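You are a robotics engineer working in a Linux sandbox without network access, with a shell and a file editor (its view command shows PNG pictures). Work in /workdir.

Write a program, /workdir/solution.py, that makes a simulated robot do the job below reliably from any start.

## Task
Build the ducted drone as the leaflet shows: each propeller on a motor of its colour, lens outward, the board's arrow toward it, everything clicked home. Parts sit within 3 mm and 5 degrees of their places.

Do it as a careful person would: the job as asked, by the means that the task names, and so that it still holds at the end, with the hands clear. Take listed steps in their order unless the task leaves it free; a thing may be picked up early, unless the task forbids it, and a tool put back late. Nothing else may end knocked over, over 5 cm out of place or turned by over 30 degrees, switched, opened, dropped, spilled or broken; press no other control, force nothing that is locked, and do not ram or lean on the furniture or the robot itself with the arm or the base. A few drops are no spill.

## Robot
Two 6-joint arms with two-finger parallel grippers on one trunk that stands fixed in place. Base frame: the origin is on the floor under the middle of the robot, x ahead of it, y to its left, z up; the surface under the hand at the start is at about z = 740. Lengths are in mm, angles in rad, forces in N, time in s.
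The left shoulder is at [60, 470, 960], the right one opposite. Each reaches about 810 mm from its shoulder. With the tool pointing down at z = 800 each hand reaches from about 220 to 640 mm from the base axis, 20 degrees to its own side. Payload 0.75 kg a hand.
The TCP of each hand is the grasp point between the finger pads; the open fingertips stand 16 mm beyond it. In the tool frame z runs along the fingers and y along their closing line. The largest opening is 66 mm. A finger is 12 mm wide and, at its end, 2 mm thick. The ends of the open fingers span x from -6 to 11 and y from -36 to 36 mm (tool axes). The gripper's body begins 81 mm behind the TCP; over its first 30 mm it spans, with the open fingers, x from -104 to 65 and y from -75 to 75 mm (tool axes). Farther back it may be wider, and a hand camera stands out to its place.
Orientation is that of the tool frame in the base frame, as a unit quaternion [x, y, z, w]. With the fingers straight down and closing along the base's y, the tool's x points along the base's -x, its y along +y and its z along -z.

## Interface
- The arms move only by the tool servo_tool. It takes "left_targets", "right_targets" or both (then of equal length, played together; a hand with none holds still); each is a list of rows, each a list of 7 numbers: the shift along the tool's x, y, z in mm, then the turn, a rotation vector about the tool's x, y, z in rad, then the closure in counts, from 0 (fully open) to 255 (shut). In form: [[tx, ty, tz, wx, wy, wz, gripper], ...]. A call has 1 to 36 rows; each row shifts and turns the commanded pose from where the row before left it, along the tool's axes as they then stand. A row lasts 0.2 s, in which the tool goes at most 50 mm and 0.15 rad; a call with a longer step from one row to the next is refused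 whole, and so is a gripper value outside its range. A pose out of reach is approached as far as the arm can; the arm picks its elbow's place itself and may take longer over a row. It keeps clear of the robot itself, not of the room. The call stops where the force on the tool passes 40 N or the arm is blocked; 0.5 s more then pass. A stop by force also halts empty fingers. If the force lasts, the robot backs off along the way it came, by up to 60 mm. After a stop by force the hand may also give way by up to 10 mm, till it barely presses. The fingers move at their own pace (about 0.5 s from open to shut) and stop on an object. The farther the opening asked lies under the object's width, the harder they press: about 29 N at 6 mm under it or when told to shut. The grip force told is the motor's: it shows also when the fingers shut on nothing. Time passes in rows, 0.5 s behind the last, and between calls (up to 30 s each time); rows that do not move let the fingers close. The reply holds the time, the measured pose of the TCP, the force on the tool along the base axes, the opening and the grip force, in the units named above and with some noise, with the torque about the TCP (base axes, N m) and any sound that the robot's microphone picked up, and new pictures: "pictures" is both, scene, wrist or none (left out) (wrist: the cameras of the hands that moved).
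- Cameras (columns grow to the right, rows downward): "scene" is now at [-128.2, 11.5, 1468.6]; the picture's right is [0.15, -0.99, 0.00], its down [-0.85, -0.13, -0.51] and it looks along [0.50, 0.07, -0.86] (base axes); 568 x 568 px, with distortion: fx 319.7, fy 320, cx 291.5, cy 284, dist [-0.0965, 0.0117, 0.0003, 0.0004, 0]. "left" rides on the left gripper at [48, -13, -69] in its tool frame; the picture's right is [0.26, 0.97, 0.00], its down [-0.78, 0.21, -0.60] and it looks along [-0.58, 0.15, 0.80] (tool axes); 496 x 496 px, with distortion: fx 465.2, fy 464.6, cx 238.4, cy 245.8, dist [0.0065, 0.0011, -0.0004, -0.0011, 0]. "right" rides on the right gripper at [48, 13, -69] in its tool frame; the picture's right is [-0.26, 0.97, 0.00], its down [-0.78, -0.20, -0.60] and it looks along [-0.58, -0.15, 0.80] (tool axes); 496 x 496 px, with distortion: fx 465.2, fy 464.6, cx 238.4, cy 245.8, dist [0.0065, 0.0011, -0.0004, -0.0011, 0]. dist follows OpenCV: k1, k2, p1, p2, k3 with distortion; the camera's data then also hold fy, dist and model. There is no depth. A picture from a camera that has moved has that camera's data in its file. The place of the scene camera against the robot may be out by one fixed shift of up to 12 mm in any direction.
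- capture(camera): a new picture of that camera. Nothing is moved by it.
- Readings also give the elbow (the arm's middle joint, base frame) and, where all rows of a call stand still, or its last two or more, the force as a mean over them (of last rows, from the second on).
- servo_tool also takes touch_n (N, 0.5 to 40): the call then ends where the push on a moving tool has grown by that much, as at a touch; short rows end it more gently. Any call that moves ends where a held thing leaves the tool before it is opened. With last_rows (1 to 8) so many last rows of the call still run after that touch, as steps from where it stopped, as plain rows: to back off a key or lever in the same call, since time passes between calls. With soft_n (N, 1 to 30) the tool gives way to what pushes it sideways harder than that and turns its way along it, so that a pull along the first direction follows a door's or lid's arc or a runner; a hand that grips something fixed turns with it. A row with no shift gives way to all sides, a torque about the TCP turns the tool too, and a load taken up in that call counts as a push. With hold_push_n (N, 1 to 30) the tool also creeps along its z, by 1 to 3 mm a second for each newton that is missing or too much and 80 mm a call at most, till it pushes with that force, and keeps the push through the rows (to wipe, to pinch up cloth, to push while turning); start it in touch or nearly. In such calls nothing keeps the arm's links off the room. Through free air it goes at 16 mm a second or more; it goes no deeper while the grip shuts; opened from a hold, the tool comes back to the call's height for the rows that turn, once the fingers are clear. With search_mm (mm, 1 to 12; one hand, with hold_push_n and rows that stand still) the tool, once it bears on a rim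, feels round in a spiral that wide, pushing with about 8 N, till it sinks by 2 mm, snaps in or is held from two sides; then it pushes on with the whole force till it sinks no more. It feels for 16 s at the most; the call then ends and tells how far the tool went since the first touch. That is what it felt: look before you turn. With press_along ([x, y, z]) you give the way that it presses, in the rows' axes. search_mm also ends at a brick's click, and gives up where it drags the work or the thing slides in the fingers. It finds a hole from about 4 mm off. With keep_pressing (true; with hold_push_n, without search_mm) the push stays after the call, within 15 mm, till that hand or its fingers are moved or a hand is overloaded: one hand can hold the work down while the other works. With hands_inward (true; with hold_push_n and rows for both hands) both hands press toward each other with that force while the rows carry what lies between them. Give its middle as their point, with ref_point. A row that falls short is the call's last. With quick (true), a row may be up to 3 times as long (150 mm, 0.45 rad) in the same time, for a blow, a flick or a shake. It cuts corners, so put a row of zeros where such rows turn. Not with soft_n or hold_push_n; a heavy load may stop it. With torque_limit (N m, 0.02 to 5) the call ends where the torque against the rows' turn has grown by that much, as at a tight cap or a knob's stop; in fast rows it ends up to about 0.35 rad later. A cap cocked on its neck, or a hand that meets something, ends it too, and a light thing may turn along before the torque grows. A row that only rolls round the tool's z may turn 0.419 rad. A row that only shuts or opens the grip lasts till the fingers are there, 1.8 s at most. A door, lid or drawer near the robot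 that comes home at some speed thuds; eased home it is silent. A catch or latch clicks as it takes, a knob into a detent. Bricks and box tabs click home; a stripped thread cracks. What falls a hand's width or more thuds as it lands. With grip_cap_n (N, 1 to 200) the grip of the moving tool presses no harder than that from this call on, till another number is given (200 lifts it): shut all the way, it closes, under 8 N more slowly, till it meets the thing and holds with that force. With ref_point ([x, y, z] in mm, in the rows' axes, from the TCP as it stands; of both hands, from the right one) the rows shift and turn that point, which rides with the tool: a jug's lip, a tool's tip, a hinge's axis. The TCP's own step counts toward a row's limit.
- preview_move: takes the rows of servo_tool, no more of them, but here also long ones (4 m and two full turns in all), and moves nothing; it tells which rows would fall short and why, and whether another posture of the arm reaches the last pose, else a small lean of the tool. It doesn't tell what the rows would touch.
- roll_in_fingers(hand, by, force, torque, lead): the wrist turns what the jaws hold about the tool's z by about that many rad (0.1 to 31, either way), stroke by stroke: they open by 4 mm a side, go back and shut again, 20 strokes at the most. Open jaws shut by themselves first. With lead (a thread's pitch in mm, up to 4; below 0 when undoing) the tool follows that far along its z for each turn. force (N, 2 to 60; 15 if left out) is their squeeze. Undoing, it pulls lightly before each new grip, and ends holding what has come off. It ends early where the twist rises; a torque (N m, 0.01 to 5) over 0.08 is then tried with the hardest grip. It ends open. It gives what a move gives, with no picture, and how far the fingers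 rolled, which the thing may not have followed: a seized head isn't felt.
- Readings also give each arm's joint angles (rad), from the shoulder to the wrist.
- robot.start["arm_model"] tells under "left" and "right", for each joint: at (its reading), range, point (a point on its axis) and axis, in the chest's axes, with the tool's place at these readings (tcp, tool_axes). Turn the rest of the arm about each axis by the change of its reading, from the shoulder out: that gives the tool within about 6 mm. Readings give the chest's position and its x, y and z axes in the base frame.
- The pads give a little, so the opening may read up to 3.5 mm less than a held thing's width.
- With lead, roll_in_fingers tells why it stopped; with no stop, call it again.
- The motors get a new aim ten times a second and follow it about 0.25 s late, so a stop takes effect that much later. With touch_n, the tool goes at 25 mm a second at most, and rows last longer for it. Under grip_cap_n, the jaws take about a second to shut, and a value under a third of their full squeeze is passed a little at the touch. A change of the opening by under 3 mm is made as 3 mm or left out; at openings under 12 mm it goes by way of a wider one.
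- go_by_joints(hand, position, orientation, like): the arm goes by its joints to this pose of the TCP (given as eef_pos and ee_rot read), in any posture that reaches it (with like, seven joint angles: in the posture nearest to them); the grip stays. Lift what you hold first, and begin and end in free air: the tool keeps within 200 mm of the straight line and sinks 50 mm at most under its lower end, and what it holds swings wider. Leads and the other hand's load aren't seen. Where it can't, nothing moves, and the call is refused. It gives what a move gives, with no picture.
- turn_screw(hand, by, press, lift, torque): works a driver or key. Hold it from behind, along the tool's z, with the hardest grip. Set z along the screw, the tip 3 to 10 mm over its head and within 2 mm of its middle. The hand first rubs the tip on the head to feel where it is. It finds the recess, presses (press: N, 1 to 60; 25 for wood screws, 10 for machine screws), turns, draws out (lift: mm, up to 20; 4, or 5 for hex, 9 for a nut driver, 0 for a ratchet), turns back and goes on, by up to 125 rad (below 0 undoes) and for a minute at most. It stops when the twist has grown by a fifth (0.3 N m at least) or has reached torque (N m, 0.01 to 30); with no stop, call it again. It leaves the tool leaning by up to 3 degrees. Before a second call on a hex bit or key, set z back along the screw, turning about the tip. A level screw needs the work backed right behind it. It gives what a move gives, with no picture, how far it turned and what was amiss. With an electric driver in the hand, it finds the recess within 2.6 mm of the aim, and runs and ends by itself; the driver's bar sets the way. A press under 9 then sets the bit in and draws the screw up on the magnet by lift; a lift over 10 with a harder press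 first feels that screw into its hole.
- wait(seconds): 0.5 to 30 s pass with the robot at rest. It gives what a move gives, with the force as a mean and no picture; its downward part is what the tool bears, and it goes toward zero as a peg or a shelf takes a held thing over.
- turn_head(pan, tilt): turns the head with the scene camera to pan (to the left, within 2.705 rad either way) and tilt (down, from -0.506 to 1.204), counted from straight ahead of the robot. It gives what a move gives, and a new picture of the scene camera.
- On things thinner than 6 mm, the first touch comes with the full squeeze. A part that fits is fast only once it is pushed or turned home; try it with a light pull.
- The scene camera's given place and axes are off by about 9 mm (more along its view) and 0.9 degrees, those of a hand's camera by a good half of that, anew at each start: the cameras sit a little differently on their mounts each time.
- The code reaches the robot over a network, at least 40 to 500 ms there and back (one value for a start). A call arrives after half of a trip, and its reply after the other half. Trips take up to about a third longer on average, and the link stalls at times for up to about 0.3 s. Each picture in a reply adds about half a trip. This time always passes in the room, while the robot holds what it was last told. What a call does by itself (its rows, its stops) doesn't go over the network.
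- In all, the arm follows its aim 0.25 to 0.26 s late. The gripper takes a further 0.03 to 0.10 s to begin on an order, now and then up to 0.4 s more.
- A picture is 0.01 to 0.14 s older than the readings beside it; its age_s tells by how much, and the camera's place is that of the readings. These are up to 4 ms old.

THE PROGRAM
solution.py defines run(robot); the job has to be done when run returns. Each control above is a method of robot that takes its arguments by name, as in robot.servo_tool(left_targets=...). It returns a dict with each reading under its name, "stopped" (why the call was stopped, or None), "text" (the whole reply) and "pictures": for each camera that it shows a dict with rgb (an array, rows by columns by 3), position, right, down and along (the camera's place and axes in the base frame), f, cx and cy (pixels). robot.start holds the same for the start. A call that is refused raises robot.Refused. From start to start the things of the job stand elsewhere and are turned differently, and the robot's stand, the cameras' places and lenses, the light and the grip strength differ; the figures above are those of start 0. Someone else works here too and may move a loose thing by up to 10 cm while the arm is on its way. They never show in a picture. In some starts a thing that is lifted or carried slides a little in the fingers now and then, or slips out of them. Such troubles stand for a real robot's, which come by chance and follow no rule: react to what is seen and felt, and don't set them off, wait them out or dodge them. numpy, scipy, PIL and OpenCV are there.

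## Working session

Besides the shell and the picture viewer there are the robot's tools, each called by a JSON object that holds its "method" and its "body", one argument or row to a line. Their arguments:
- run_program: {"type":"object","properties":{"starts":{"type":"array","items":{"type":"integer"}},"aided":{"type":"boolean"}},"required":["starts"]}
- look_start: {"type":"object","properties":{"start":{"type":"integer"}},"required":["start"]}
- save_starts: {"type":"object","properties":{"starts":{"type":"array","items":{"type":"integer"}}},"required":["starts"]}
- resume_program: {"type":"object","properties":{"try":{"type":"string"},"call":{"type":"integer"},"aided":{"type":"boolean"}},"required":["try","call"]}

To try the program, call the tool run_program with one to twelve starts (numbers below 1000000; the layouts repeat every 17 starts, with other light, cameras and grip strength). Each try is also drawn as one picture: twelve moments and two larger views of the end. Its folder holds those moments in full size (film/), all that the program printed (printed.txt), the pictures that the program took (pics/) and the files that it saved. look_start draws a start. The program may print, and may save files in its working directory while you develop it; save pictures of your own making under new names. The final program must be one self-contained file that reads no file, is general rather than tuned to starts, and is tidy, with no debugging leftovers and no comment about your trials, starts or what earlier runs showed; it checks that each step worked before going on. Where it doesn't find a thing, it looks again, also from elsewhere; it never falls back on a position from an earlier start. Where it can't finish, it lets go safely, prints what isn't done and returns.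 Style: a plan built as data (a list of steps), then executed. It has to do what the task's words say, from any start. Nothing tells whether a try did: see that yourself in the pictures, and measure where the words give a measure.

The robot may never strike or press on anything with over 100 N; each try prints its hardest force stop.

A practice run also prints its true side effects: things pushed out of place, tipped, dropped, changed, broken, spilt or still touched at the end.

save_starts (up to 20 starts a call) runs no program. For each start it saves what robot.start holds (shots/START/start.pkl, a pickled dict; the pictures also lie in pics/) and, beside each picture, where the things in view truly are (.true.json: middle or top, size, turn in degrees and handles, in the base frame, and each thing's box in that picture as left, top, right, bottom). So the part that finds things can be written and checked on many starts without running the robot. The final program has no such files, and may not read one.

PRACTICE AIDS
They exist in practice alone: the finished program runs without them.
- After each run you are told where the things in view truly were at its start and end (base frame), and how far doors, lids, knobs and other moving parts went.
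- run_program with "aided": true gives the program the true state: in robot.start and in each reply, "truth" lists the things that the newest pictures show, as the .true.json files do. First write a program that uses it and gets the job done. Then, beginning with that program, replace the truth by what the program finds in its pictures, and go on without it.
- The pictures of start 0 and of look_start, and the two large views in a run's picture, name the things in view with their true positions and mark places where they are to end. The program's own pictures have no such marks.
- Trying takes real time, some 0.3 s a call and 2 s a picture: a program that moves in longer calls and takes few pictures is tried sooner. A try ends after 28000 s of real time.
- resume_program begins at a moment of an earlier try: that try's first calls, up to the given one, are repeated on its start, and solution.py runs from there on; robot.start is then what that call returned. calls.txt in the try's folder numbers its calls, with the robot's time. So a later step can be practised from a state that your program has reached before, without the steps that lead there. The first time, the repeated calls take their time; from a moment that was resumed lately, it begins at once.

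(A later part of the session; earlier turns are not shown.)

```bash
cd /workdir; cat t31.py; awk '$1<=28' runs/031_start126/notes.txt | grep -v "trim\|option" | grep "chassis\|calib\|STEP\|workpl\|tray\|fingers" | cut -c1-190 | head -50; awk '$1>=45 && $1<=75' runs/031_start126/notes.txt | grep -v "trim\|option" | cut -c1-190 | head -60
```

```text
import rp,replay,sys,numpy as np
name,call=sys.argv[1],int(sys.argv[2])
S=rp.load(name,len(sys.argv)<4); R=replay.Replay(name,call)
upd=S.Filter.update
def update(self,H,noise,info,residual):
    before={s:self[s+' joints'].copy() for s in('left','right')}
    upd(self,H,noise,info,residual)
    for s in before:
        d=(self[s+' joints']-before[s])*57.3
        if np.abs(d).max()>0.25: print(len(S.CALLS),s,S.DEBUG['thing'].name,'share %.2f odd %.1f'%(S.DEBUG['result'].share,S.DEBUG['odd']),self[s+' joints']*57.3,'+-',np.sqrt(np.diag(self.P)[self.slots[s+' joints']])[:3]*57.3)
S.Filter.update=update
try: S.run(R)
except replay.Done: pass
  0 STEP look over the table time 0
  0    calibrate right right fingers share 1.00 hits 182 odd 3.6 blur 32/23 [ -0.09   0.14   0.32  -1.43   2.81 -12.25] (395.6 -226.9 978.0) yaw 179.8 tilt 179.5
  1    calibrate left left fingers share 0.97 hits 207 odd 4.5 blur 31/23 [ 0.1   0.14 -0.03  3.94 -6.11 -4.2 ] (328.8 103.3 1026.1) yaw -180.0 tilt 179.1
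  3    found head duct tray share 0.99 hits 86 odd 0.4 blur 8/3 [ 0.27 -0.56  0.41  3.04  0.81 -9.02] (506.9 318.2 746.9) yaw -1.7 tilt 0.7
  3    turn chassis [42. 22.]
  3    found head chassis share 1.00 hits 30 odd 0.0 blur 7/1 [ 0.14 -0.29 -0.04  0.2   0.26 -0.4 ] (534.9 39.3 740.2) yaw 89.5 tilt 0.3
  3    found head parts tray share 0.98 hits 90 odd 0.1 blur 7/3 [-0.15 -0.26  0.18 -0.97  0.33 -4.05] (480.0 -222.1 743.1) yaw 174.6 tilt 0.3
  4    track right right fingers share 0.99 hits 179 odd 0.4 blur 0/0 [-0.02  0.12  0.22 -0.04 -0.03  0.12] (578.5 -153.7 824.6) yaw -149.9 tilt 168.1
  5    track right right fingers share 0.96 hits 171 odd 0.2 blur 0/0 [-0.02  0.08  0.14 -0.02 -0.01  0.05] (554.8 -161.7 823.8) yaw -150.2 tilt 168.1
  6    track right right fingers share 0.97 hits 177 odd 0.1 blur 0/0 [-0.01  0.06  0.12 -0.   -0.01  0.05] (439.0 -178.8 833.8) yaw -134.9 tilt 167.8
  6    track right parts tray share 0.79 hits 128 odd 15.9 blur 49/13 [  1.63   1.35  -0.7   22.16 -50.28 -28.04] (419.3 -232.6 743.2) yaw 175.7 tilt 1.9
  6    track right chassis share 0.08 hits 13 odd 2.6 blur 15/1 [ 0.07 -0.62  1.43  4.28 -6.48 -4.85] (478.0 23.2 741.2) yaw 86.8 tilt 0.1
  7    track right right fingers share 1.00 hits 173 odd 0.1 blur 0/0 [ 0.01  0.07  0.11 -0.01 -0.    0.04] (375.3 -242.3 833.0) yaw -150.0 tilt 168.4
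  7    track right parts tray share 0.59 hits 61 odd 0.1 blur 7/1 [-0.18  0.05 -0.1   0.35  0.23  0.24] (425.5 -233.1 739.8) yaw 173.5 tilt 0.2
  7    track right parts tray share 1.00 hits 145 odd 10.7 blur 61/11 [ -0.6   -0.02   0.22 -30.29  66.07  32.36] (504.4 -242.9 740.5) yaw 173.2 tilt 0.6
  8    track right right fingers share 0.99 hits 182 odd 0.1 blur 0/0 [ 0.02  0.07  0.11 -0.01 -0.    0.03] (459.1 -172.4 833.2) yaw -149.9 tilt 168.3
  8    track right parts tray share 0.81 hits 173 odd 1.9 blur 6/3 [ 0.52  0.42 -0.07  0.82 -1.52  0.71] (501.4 -243.3 738.6) yaw 173.5 tilt 0.6
  9    track right right fingers share 0.99 hits 177 odd 0.1 blur 0/0 [-0.    0.05  0.11  0.   -0.01  0.03] (390.9 -121.2 833.9) yaw -134.8 tilt 168.2
  9    track right parts tray share 0.94 hits 143 odd 0.7 blur 6/1 [-0.05 -0.1   0.12  0.23  1.02  0.29] (503.2 -243.6 739.9) yaw 173.3 tilt 0.0
  9    track right chassis share 0.09 hits 33 odd 20.4 blur 13/11 [-0.38  1.04 -1.36 18.1  -7.99 -6.87] (463.4 35.4 741.9) yaw 89.9 tilt 0.5
 10    track right right fingers share 0.99 hits 181 odd 0.1 blur 0/0 [ 0.    0.03  0.09  0.   -0.02  0.04] (323.2 -203.3 835.2) yaw -135.0 tilt 168.2
 10    track right parts tray share 0.82 hits 177 odd 3.4 blur 5/1 [-0.56  0.03  0.08  1.84 -1.02  0.26] (500.0 -242.3 738.9) yaw 173.2 tilt 0.5
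 10    track right chassis share 0.01 hits 1 odd 0.1 blur 14/1 [-0.02  0.11 -0.24 -0.99  0.94  0.49] (482.6 24.5 740.0) yaw 88.5 tilt 0.0
 11    track right right fingers share 1.00 hits 183 odd 0.1 blur 0/0 [-0.    0.03  0.09 -0.   -0.01  0.03] (321.2 -204.4 832.9) yaw -135.4 tilt 167.7
 11    track right parts tray share 0.79 hits 165 odd 1.4 blur 0/0 [-0.26 -0.06 -0.21  0.28 -0.42  0.02] (500.5 -244.0 739.5) yaw 173.3 tilt 0.2
 11    track right chassis share 0.00 hits 0 odd 0.0 blur 14/1 [ 0. -0.  0. -0. -0. -0.] (481.3 24.0 740.0) yaw 88.2 tilt 0.0
 12    track right right fingers share 1.00 hits 178 odd 0.1 blur 0/0 [ 0.04  0.04  0.07 -0.02 -0.    0.03] (263.2 -303.5 835.5) yaw -135.0 tilt 168.3
 12    track right parts tray share 0.76 hits 112 odd 0.7 blur 5/3 [ 0.09 -0.22 -0.33 -0.41 -0.57  0.61] (500.9 -244.7 739.0) yaw 173.3 tilt 0.4
 13    track right right fingers share 1.00 hits 182 odd 0.1 blur 0/0 [ 0.01  0.04  0.08 -0.   -0.    0.03] (307.0 -282.8 834.3) yaw -150.2 tilt 168.0
 13    track right parts tray share 0.79 hits 133 odd 3.0 blur 5/1 [-0.1  -0.22 -0.13  1.83  0.04  1.36] (501.0 -242.2 738.4) yaw 173.2 tilt 0.3
 13 STEP slide the chassis within easy reach time 54
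 13 workplace (390.0 -10.0 740.0) yaw 88.2 tilt 0.0 left cost 27 from 246 free 10
 15    track left left fingers share 0.85 hits 158 odd 0.1 blur 0/0 [ 0.01 -0.01 -0.    0.02 -0.02  0.1 ] (418.3 72.1 814.3) yaw 132.9 tilt 180.0
 15    track left chassis share 0.93 hits 709 odd 23.8 blur 57/77 [-0.85  2.77  2.77 37.09 38.86 24.99] (540.3 31.3 743.3) yaw 87.7 tilt 4.0
 16    track left chassis share 0.95 hits 848 odd 0.3 blur 6/3 [ 0.23  0.07  0.06 -0.05  0.22  0.35] (505.0 7.2 739.8) yaw 86.2 tilt 0.3
 17    track left chassis share 0.91 hits 414 odd 0.3 blur 4/1 [ 0.12 -0.05  0.05 -0.23 -0.    0.02] (505.1 6.6 739.9) yaw 86.1 tilt 0.1
 19    track left chassis share 0.92 hits 437 odd 0.4 blur 0/0 [ 0.04  0.04  0.    0.03  0.17 -0.16] (505.4 6.7 740.2) yaw 86.2 tilt 0.1
 20 grip chassis gap 17.10 off [ 0.22 -0.16 -0.67 -0.36 -0.76 -0.08]
 24    track left chassis share 0.92 hits 528 odd 0.2 blur 26/55 [ 0.07 -0.27  0.51 -0.6  -0.09 -0.55] (391.6 -10.6 740.4) yaw 88.3 tilt 0.1
 24 STEP fit the flight board time 89
 26    track right right fingers share 0.95 hits 168 odd 0.1 blur 0/0 [-0.    0.05  0.09 -0.01 -0.    0.01] (520.5 -197.2 816.0) yaw -98.9 tilt 179.6
 45    turn chassis [210. 235.]
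 45    found right chassis share 0.89 hits 495 odd 1.3 blur 29/77 [-0.08  0.05  0.05 -0.23 -0.18 -2.23] (459.6 -16.6 741.7) yaw 87.9 tilt 0.1
 45 workplace (390.0 -10.0 740.0) yaw 87.9 tilt 0.0 left cost 27 from 124 free 10
 46 SETBACK the left arm was stopped: left hand out of reach, approached as far as the arm can 
 52    track right flight board share 0.98 hits 175 odd 0.2 blur 0/0 [ 0.05  0.03 -0.29 -0.   -0.04  0.01] (491.9 -421.4 764.6) yaw 90.1 tilt 0.1
 56    track right flight board share 0.98 hits 135 odd 0.1 blur 14/3 [ 0.48  0.14  0.07 -0.2  -0.58  0.2 ] (490.3 -419.5 740.4) yaw 90.1 tilt 0.1
 57 workplace (390.0 -10.0 740.0) yaw 87.9 tilt 0.0 right cost 27 from 124 free 10
 58    track right right fingers share 0.92 hits 154 odd 0.1 blur 0/0 [-0.02  0.04  0.09 -0.   -0.01  0.03] (393.4 -62.0 815.9) yaw -121.5 tilt 179.8
 58    track right chassis share 0.94 hits 871 odd 1.0 blur 7/3 [-0.13 -0.26 -0.15 -0.59  1.24 -0.33] (460.4 -16.5 741.1) yaw 87.8 tilt 0.3
 59    track right chassis share 0.94 hits 794 odd 0.3 blur 3/1 [-0.04 -0.12 -0.06  0.23  0.2   0.03] (459.5 -16.2 740.2) yaw 87.9 tilt 0.1
 60    track right chassis share 0.85 hits 430 odd 0.1 blur 4/1 [-0.05 -0.01 -0.03  0.02  0.11 -0.17] (459.4 -16.4 740.3) yaw 87.9 tilt 0.1
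 61 grip chassis gap 17.40 off [-0.08  0.23  0.03  0.35 -0.08 -0.82]
 65    track right chassis share 0.89 hits 564 odd 0.2 blur 33/55 [-0.05 -0.08 -0.14 -0.15  0.01 -0.39] (389.7 -11.4 740.3) yaw 88.1 tilt 0.2
 65 taking flight board 2.82 right
 66    track right right fingers share 1.00 hits 182 odd 0.1 blur 0/0 [ 0.02  0.05  0.09 -0.   -0.    0.03] (491.2 -420.9 808.6) yaw -89.8 tilt 179.7
 66    track right flight board share 0.99 hits 106 odd 0.4 blur 10/1 [ 0.35 -0.17 -0.16 -1.02  0.52  0.24] (491.0 -419.1 740.6) yaw 90.2 tilt 0.3
 66    turn flight board [97. 75. 76. 76.]
 67    track right flight board share 0.99 hits 134 odd 0.5 blur 5/1 [ 0.42 -0.21 -0.13  0.4  -0.07  0.  ] (489.9 -419.1 740.4) yaw 90.1 tilt 0.6
 67    turn flight board [113.  83.  83.  81.]
 69    track right flight board share 0.99 hits 172 odd 0.1 blur 5/1 [ 0.31 -0.03 -0.01  0.06 -0.01  0.08] (489.8 -419.1 740.4) yaw 90.1 tilt 0.6
 71    track right flight board share 0.99 hits 173 odd 0.2 blur 0/0 [ 0.23 -0.03 -0.07 -0.03  0.08 -0.05] (489.8 -419.2 740.5) yaw 90.1 tilt 0.7
 71   align [ 0.09 -0.21 -0.26  0.33  1.04  0.55]
 72 grip flight board gap 27.80 off [-0.1   0.08 -0.22  1.01  0.07  0.76]
 74    track right flight board share 0.99 hits 176 odd 0.2 blur 6/3 [ 0.08  0.2   0.04 -0.22  0.04 -0.12] (489.8 -417.0 784.3) yaw 90.6 tilt 0.3
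 75    track right flight board share 0.94 hits 176 odd 0.2 blur 0/0 [-0.18 -0.06 -0.08 -0.03 -0.05  0.11] (389.1 -11.4 783.4) yaw 88.4 tilt 0.2
 75    track right chassis share 0.92 hits 389 odd 0.7 blur 8/5 [-0.02 -0.27 -0.16  0.03  0.71 -0.11] (389.5 -11.1 740.5) yaw 88.1 tilt 0.3
```

```bash
cd /workdir; wc -l src/*.py; cat src/e_world.py
```

```text
   115 src/a_geometry.py
   187 src/b_shapes.py
   238 src/c_pictures.py
   123 src/c_s_kinds.py
   410 src/d_robot.py
   314 src/e_world.py
   278 src/f_choosing.py
   363 src/g_skills.py
   175 src/h_job.py
  2203 total
# ====================================================================== seeing
CELL, GOOD_SHARE, TUMBLED = 2.5, 0.72, spread((9, 9, 7), (6, 6, 7))
GRID = np.stack(np.meshgrid(np.arange(150, 800, CELL), np.arange(-620, 620, CELL), indexing='ij'), -1)


def plan_view(eye, image, height):
    """A picture's map as seen from straight above at a height; NaN outside the picture."""
    points = apply(inv(eye.camera), np.dstack([GRID, np.full(GRID.shape[:2], height)]))
    pixels = np.where(points[..., 2:] > 50, eye.picture.project(points), -9).astype(np.float32)
    return cv2.remap(image.astype(np.float32), pixels[..., 0], pixels[..., 1], cv2.INTER_LINEAR, borderValue=np.nan)


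def blurred(image, mm):
    return ndimage.gaussian_filter(np.nan_to_num(image), mm / CELL, truncate=2.5)


def on_level(eye, pixel, height):
    """Where the line of sight through a pixel meets a height."""
    camera = eye.camera
    ray = camera[:3, :3] @ eye.picture.rays(pixel)
    return camera[:3, 3] + ray * (height - camera[2, 3]) / ray[2]


class World:
    """All that is known of the things and of where the hands and cameras truly are."""

    def __init__(self, robot):
        self.beliefs = beliefs = Filter()
        self.head = Head(robot, beliefs)
        self.left, self.right = Arm(robot, 'left', beliefs), Arm(robot, 'right', beliefs)
        self.arms, self.edge, self.clicks_due = (self.right, self.left), None, 0
        kinds = {'parts tray': PARTS_TRAY, 'duct tray': DUCT_TRAY, 'chassis': CHASSIS,
                 **{f'duct {n}': DUCT for n in (1, 2, 3, 4)},
                 'battery': BATTERY, 'flight board': BOARD, 'nose camera': CAMERA, 'canopy': CANOPY, 'antenna': ANTENNA,
                 **{f'pink propeller {n}': PROPELLERS[PINK] for n in (1, 2)},
                 **{f'green propeller {n}': PROPELLERS[GREEN] for n in (1, 2)}}
        self.things = {name: Thing(name, kind, beliefs) for name, kind in kinds.items()}
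        self.chassis, self.trays = self.things['chassis'], (self.things['parts tray'], self.things['duct tray'])

    def known(self, *but):
        """The things whose places are known; what is mounted counts as a part of the chassis."""
        return [thing for thing in self.things.values()
                if thing.guess is not None and thing.base is None and thing not in but]

    @property
    def clicks(self):
        return self.left.clicks + self.right.clicks

    def held(self, arm):
        return next((thing for thing in self.known() if thing.holder is arm), None)

    def empty_arms(self):
        return [arm for arm in self.arms if self.held(arm) is None]

    def mount(self, thing, seat):
        """Make a part one with the chassis."""
        thing.base, thing.guess, self.clicks_due = self.chassis, seat, self.clicks
        self.left.pops, self.right.pops = [], []
        self.chassis.mesh = join([self.chassis.mesh, thing.mesh.moved(seat)])
        self.chassis.cloud = np.vstack([self.chassis.cloud, apply(seat, thing.cloud)])

    def loosened(self):
        """The mounted parts that were nearest to a hand when something was heard to pop out."""
        pops = self.left.pops + self.right.pops
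        mounted = [thing for thing in self.things.values() if thing.base and thing.kind is not BOARD]
        return sorted(mounted, key=lambda thing: thing.distance(pops))[:3] if pops else []

    def orient_tray(self):
        """The parts tray's rim looks the same from both ends; the parts on its stands tell which end is which."""
        tray = self.trays[0]
        served = np.array([thing.middle for thing in self.known() if thing.kind.stand])
        if tray.guess is not None and len(served) and apply(inv(tray.pose), served)[:, 0].mean() > 0:
            tray.guess = tray.guess @ flat(degrees=180)

    def floor(self, point):
        """The height of the table or tray under a point."""
        for tray in self.trays:
            if tray.guess is not None and (np.abs(apply(inv(tray.pose), point)) < tray.mesh.points.max(0))[:2].all():
                return TABLE + 5
        return TABLE

    def scenery(self, eye, but):
        """All that is known, but for one thing, as a camera should see it."""
        view = inv(eye.camera)
        things = [thing for thing in self.known() + [self.left.fingers, self.right.fingers] if thing is not but]
        return Layer(eye.picture, [thing.mesh.moved(view @ thing.pose) for thing in things
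                                   if in_view(apply(view, thing.middle), 1.3 * thing.kind.radius, eye.picture)])

    def compare(self, eye, thing, scenery, tries=1, enough=GOOD_SHARE):
        """Fit a thing to a picture near its expected pose: the fit, how odd it is, and a function to accept it."""
        view, middle, picture = inv(eye.camera), thing.middle, eye.picture
        about, expected = apply(view, middle), view @ thing.pose
        H = self.beliefs.rows(thing.slopes(middle)) - self.beliefs.rows(eye.camera_slopes(middle))
        H = np.kron(np.eye(2), view[:3, :3]) @ H
        grain = 0.07 + 0.4 * length(about) / picture.focal[0]
        slant = 1.5 * grain / min(thing.kind.radius, 60)
        noise = spread(np.degrees(slant), (grain, grain, 0.4 * slant * length(about)))
        doubt = H @ self.beliefs.P @ H.T + noise
        fits = []
        for start in first_guesses(thing.mesh, scenery, expected, doubt, about)[:tries]:
            fits.append(fit(thing.mesh, scenery, expected, doubt, about, start))
            if fits[-1].share > enough:
                break
        result = max(fits, key=lambda one: one.merit)

        def residual():
            return twist(result.pose @ inv(thing.pose) @ eye.camera, about)

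        def accept():
            before = self.beliefs[thing.name][3:].copy()
            self.beliefs.update(H, noise, result.info, residual)
            self.beliefs.recast(thing.name, [(thing.name, lever(np.eye(3), before, self.beliefs[thing.name][3:]))])

        oddness = residual() @ np.linalg.solve(doubt, residual())
        DEBUG.update(thing=thing, result=result, odd=oddness, res=residual())  # dev
        return result, oddness, accept

    def track(self, eye, thing, leeways=((3, 3), (9, 12))):
        """Refine a thing's pose from the newest picture, allowing for more and more of a move.

        True if it is seen, False if it is missing, None if too little of it would show.
        """
        beliefs, scenery = self.beliefs, self.scenery(eye, thing)
        showing = np.count_nonzero(Outline(thing.mesh.moved(inv(eye.camera) @ thing.pose), scenery, 3.5).sign)
        if showing < 10:
            return None
        before, options = beliefs.P.copy(), []
        for i, leeway in enumerate(((0, 0),) + tuple(leeways)):
            self.allow_move(thing, *leeway)
            if i and eye is not self.head and thing.holder is not eye:
                eye.allow_flex()
                if thing.holder:
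                    eye.allow_error(leeway[1])
            result, oddness, accept = self.compare(eye, thing, scenery, tries=4)
            report(eye, 'track')  # dev
            needed = 0.5 + 0.05 * i if i else 0.3 if thing.holder else 0.4 if result.hits > 150 else 0.5
            if result.share > needed and result.hits >= 10 and oddness < 30:
                options.append((result.share - 0.07 * i * i - 0.008 * oddness, beliefs.P.copy(), accept))
                if result.share > GOOD_SHARE:
                    break
        beliefs.P = before
        if options:
            _, beliefs.P, accept = max(options, key=lambda option: option[0])
            accept()
            thing.confirmed = True
        return bool(options) or (None if showing < 25 else False)

    def calibrate(self, arm):
        """Find where a hand's camera truly sits, from how it sees the open fingers."""
        result, _, accept = self.compare(arm, arm.fingers, self.scenery(arm, arm.fingers), tries=25, enough=0.97)
        report(arm, 'calibrate')  # dev
        if result.share > 0.6:
            accept()

    def allow_move(self, thing, degrees, mm):
        """Allow for a thing having slid on its support, or between the fingers that hold it."""
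        if thing.holder:
            doubt = spread(degrees * np.array([0.3, 1, 0.4]), mm * np.array([0.5, 0.1, 0.5]))
        else:
            tilt = thing.kind.tilt * min(mm / 3, 1)
            doubt = spread((tilt, tilt, degrees), (mm, mm, tilt))
        self.beliefs.loosen(thing.name, doubt)

    def spots(self, eye, thing, near):
        """Places where a thing's colour shows and nothing known explains it, the likeliest first."""
        kind, picture, height, scenery = thing.kind, eye.picture, TABLE + 15, self.scenery(eye, thing)

        def covered(materials, margin):
            return ndimage.binary_dilation(plan_view(eye, scenery.mask(materials), height) > 0, iterations=margin)

        if kind.colour in HUES:
            alike = [c for c in HUES if abs((HUES[c][0] - HUES[kind.colour][0] + 180) % 360 - 180) < 30]
            image = plan_view(eye, picture.likeness(kind.colour), height) * ~covered(alike, 3)
        else:
            shade = plan_view(eye, picture.likeness(PLAIN), height)
            light = shade > np.nanpercentile(np.r_[shade[40:200].ravel(), 0], 75) - 0.3
            shade -= blurred(shade * light, 90) / (blurred(1.0 * light, 90) + 1e-3)
            if kind.colour == WHITE:
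                tray = covered([SLATE], 1) & np.isfinite(shade)
                grey = np.median(np.r_[shade[tray & ~covered([BLACK], 2)], -0.6])
                on_tray = ndimage.binary_erosion(tray, iterations=3) * (1 - shade / grey - 0.35) / 0.35
                on_table = ~covered([SLATE, BLACK], 5) * (shade > -0.45) * (np.abs(shade) - 0.03) / 0.1
                image = np.clip(on_tray + on_table, 0, 1) * (plan_view(eye, picture.vivid, height) < 0.25)
            else:
                image = np.clip((-shade - 0.25) / 0.3, 0, 1) * ~covered([SLATE], 5)
        response = blurred(image, 0.6 * kind.blob) - blurred(image, 1.3 * kind.blob)
        peaks = (response == ndimage.maximum_filter(response, int(1.5 * kind.blob / CELL) | 1)) & (response > 0.012)
        promise = np.sqrt(response[peaks]) / (1 + (np.linalg.norm(GRID[peaks] - near[:2], axis=1) / 260) ** 4)
        return [np.r_[GRID[peaks][i], height] for i in np.argsort(-promise)[:6] if promise[i] > 0.1 * promise.max()]

    def guesses(self, eye, thing, scenery, spot, rests, lift):
        """The likeliest poses of a thing at a spot of the picture, out of all turns and the given ways of lying."""
        kind, picture, view = thing.kind, eye.picture, inv(eye.camera)
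        pixel, scale = picture.project(apply(view, spot)), picture.focal[0] / length(apply(view, spot))
        floor = TABLE if thing in self.trays else self.floor(spot)
        floor += max(lift, 0.7 * kind.stand * (floor > TABLE))
        reach = 0.7 * kind.blob + (18 if kind.colour == WHITE else 4)
        step, trials = np.clip(np.degrees(10 / (scale * kind.radius)), 6, 15), []
        for rest in rests:
            period = kind.period if rest[2, 2] > 0.99 else 360
            for yaw in np.linspace(0, period, max(round(period / step), 1), endpoint=False):
                T = pose(rz(np.radians(yaw)) @ rest)
                anchor = apply(T, kind.anchor)
                height = floor + anchor[2] - apply(T, kind.mesh.points)[:, 2].min()
                T[:3, 3] = on_level(eye, pixel, height) - anchor
                shift, score = Outline(thing.mesh.moved(view @ T), scenery, 3).best_shift(scale * reach)
                T[:3, 3] = on_level(eye, pixel + shift, height) - anchor
                trials.append((score, T))
        twins = [other.middle for other in self.known(thing) if other.kind.colour == kind.colour]
        return [T for score, T in sorted(trials, key=lambda trial: -trial[0])[:5]
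                if score > 0.15 and all(length(apply(T, kind.middle) - twin) > 12 for twin in twins)]

    def choose(self, eye, thing, scenery, guesses, doubt):
        """Of several poses, the one that fits best after a little shifting and turning: its fit and the pose."""
        kind, options = thing.kind, []
        for T in guesses:
            thing.put(T, doubt)
            result = self.compare(eye, thing, scenery)[0]
            found = eye.camera @ result.pose
            pixel = eye.picture.project(apply(result.pose, kind.middle))
            T = flat(degrees=np.degrees(rotvec(found[:3, :3] @ T[:3, :3].T)[2])) @ T
            T[:3, 3] += on_level(eye, pixel, thing.middle[2]) - apply(T, kind.middle)
            options.append((result, found if doubt is TUMBLED else T))
            report(eye, '  option')  # dev
        return max(options, key=lambda option: option[0].merit)

    def search(self, eye, thing, spots):
        """Look for a thing at these spots of the newest picture. True if it is found.

        A part that may have been upset is also looked for on its other faces, and tipped on top of something.
        """
        thing.guess = thing.holder = None
        kind, scenery, options = thing.kind, self.scenery(eye, thing), []
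        ways, doubt = [(kind.rests[:1], 0)], kind.doubt
        if thing.upset and thing is not self.chassis and eye is not self.head:
            tipped = [tip @ rest for rest in kind.rests for tip in TIPPED]
            ways, doubt = ways + [(kind.rests[1:], 0), (kind.rests, 20), (tipped, 6)], TUMBLED
        trials = list(itertools.product(ways, spots))
        while trials:
            way, spot = trials.pop(0)
            guesses = self.guesses(eye, thing, scenery, spot, *way)
            if guesses:
                result, T = self.choose(eye, thing, scenery, guesses, doubt)
                middle, (weak, strong) = apply(result.pose, kind.middle), np.linalg.eigvalsh(result.info[3:5, 3:5])
                if (result.share > 0.65 and result.hits > 0.5 * kind.radius * eye.picture.focal[0] / length(middle)
                        and eye.picture.shows(middle, 15) and weak > 0.05 * strong):
                    options.append((result.merit, T))
                    trials = [(ways[0], apply(T, kind.middle))] * (way is not ways[0]) + trials * (result.share < 0.85)
        if options:
            thing.put(max(options, key=lambda option: option[0])[1], doubt)
            self.tell_turn(eye, thing)
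            result, _, accept = self.compare(eye, thing, scenery)
            report(eye, 'found')  # dev
            if result.share > 0.6:
                self.beliefs.loosen(thing.name, spread((0, 0, 60), (300, 300, 0)))
                accept()
                return True
        thing.guess = None
        return False

    def tell_turn(self, eye, thing):
        """Turn a thing that looks much the same from several sides if it fits the picture better so. True if so."""
        if not thing.kind.mistaken:
            return thing.kind is BATTERY and self.tell_side(eye, thing)
        scenery, merits, guess = self.scenery(eye, thing), [], thing.guess
        turned = [guess @ flat(degrees=degrees) for degrees in (0,) + thing.kind.mistaken]
        before = self.beliefs.P.copy()
        self.allow_move(thing, 1, 0.5)
        for thing.guess in turned:
            result = self.compare(eye, thing, scenery)[0]
            painted = Layer(eye.picture, [thing.mesh.moved(result.pose)]).mask([thing.kind.colour]) > 0
            coloured = eye.picture.likeness(thing.kind.colour)[painted].sum()
            merits.append(result.merit + 40 * coloured / max(painted.sum(), 20))
        best = np.argmax(merits - 2 * np.sign(np.arange(len(merits))))
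        thing.guess = turned[best]
        if not best:
            self.beliefs.P = before
        note('   turn', thing.name, np.round(merits))  # dev
        return best > 0

    def tell_side(self, eye, battery):
        """Turn the battery over if the face taken for its top has no print, or the other face has. True if so."""
        picture = eye.picture
        for is_top, T in (True, battery.pose), (False, battery.pose @ BATTERY.over):
            face = inv(eye.camera) @ T
            points = apply(face, LABEL)
            pixels = picture.project(points)
            depth = self.scenery(eye, battery).behind(pixels.reshape(-1, 2))[1].reshape(LABEL.shape[:2])
            shown = (depth > points[..., 2]) & ((pixels > 3) & (pixels < picture.size - 4)).all(-1)
            shown = ndimage.binary_erosion(shown, iterations=3, border_value=1)
            if shown.mean() > 0.4 and (points @ face[:3, 2] / np.linalg.norm(points, axis=2)).mean() < -0.25:
                vivid = sample(picture.vivid, pixels)
                detail = np.abs(vivid - ndimage.gaussian_filter(vivid, 2.5))
                grain = np.median(detail[shown]) / np.percentile(vivid[shown], 90)
                note('   print', is_top, '%.3f' % grain, '%.2f' % shown.mean())  # dev
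                if (grain > 0.04) != is_top:
                    battery.guess = battery.guess @ BATTERY.over
                    return True
        return False

    def measure_edge(self):
        """Find the table's near edge in the scene picture, as x = edge[0] * y + edge[1]."""
        shade = plan_view(self.head, self.head.picture.likeness(PLAIN), TABLE)
        light = ndimage.binary_opening(shade > np.nanpercentile(shade[40:200, 100:-100], 75) - 0.45, np.ones((3, 9)))
        y, x = GRID[0, 120:-120:8, 1], GRID[light.argmax(0), 0, 0][120:-120:8] - CELL / 2
        slope = np.median((x[12:] - x[:-12]) / (y[12:] - y[:-12]))
        self.edge = slope, np.median(x - slope * y)


def in_view(point, radius, picture):
    """Whether a ball, given in the camera's frame, reaches into the picture."""
    return bool((np.abs(point[:2]) - 1.4 * radius < point[2] * picture.size / picture.focal * 0.55).all())
```

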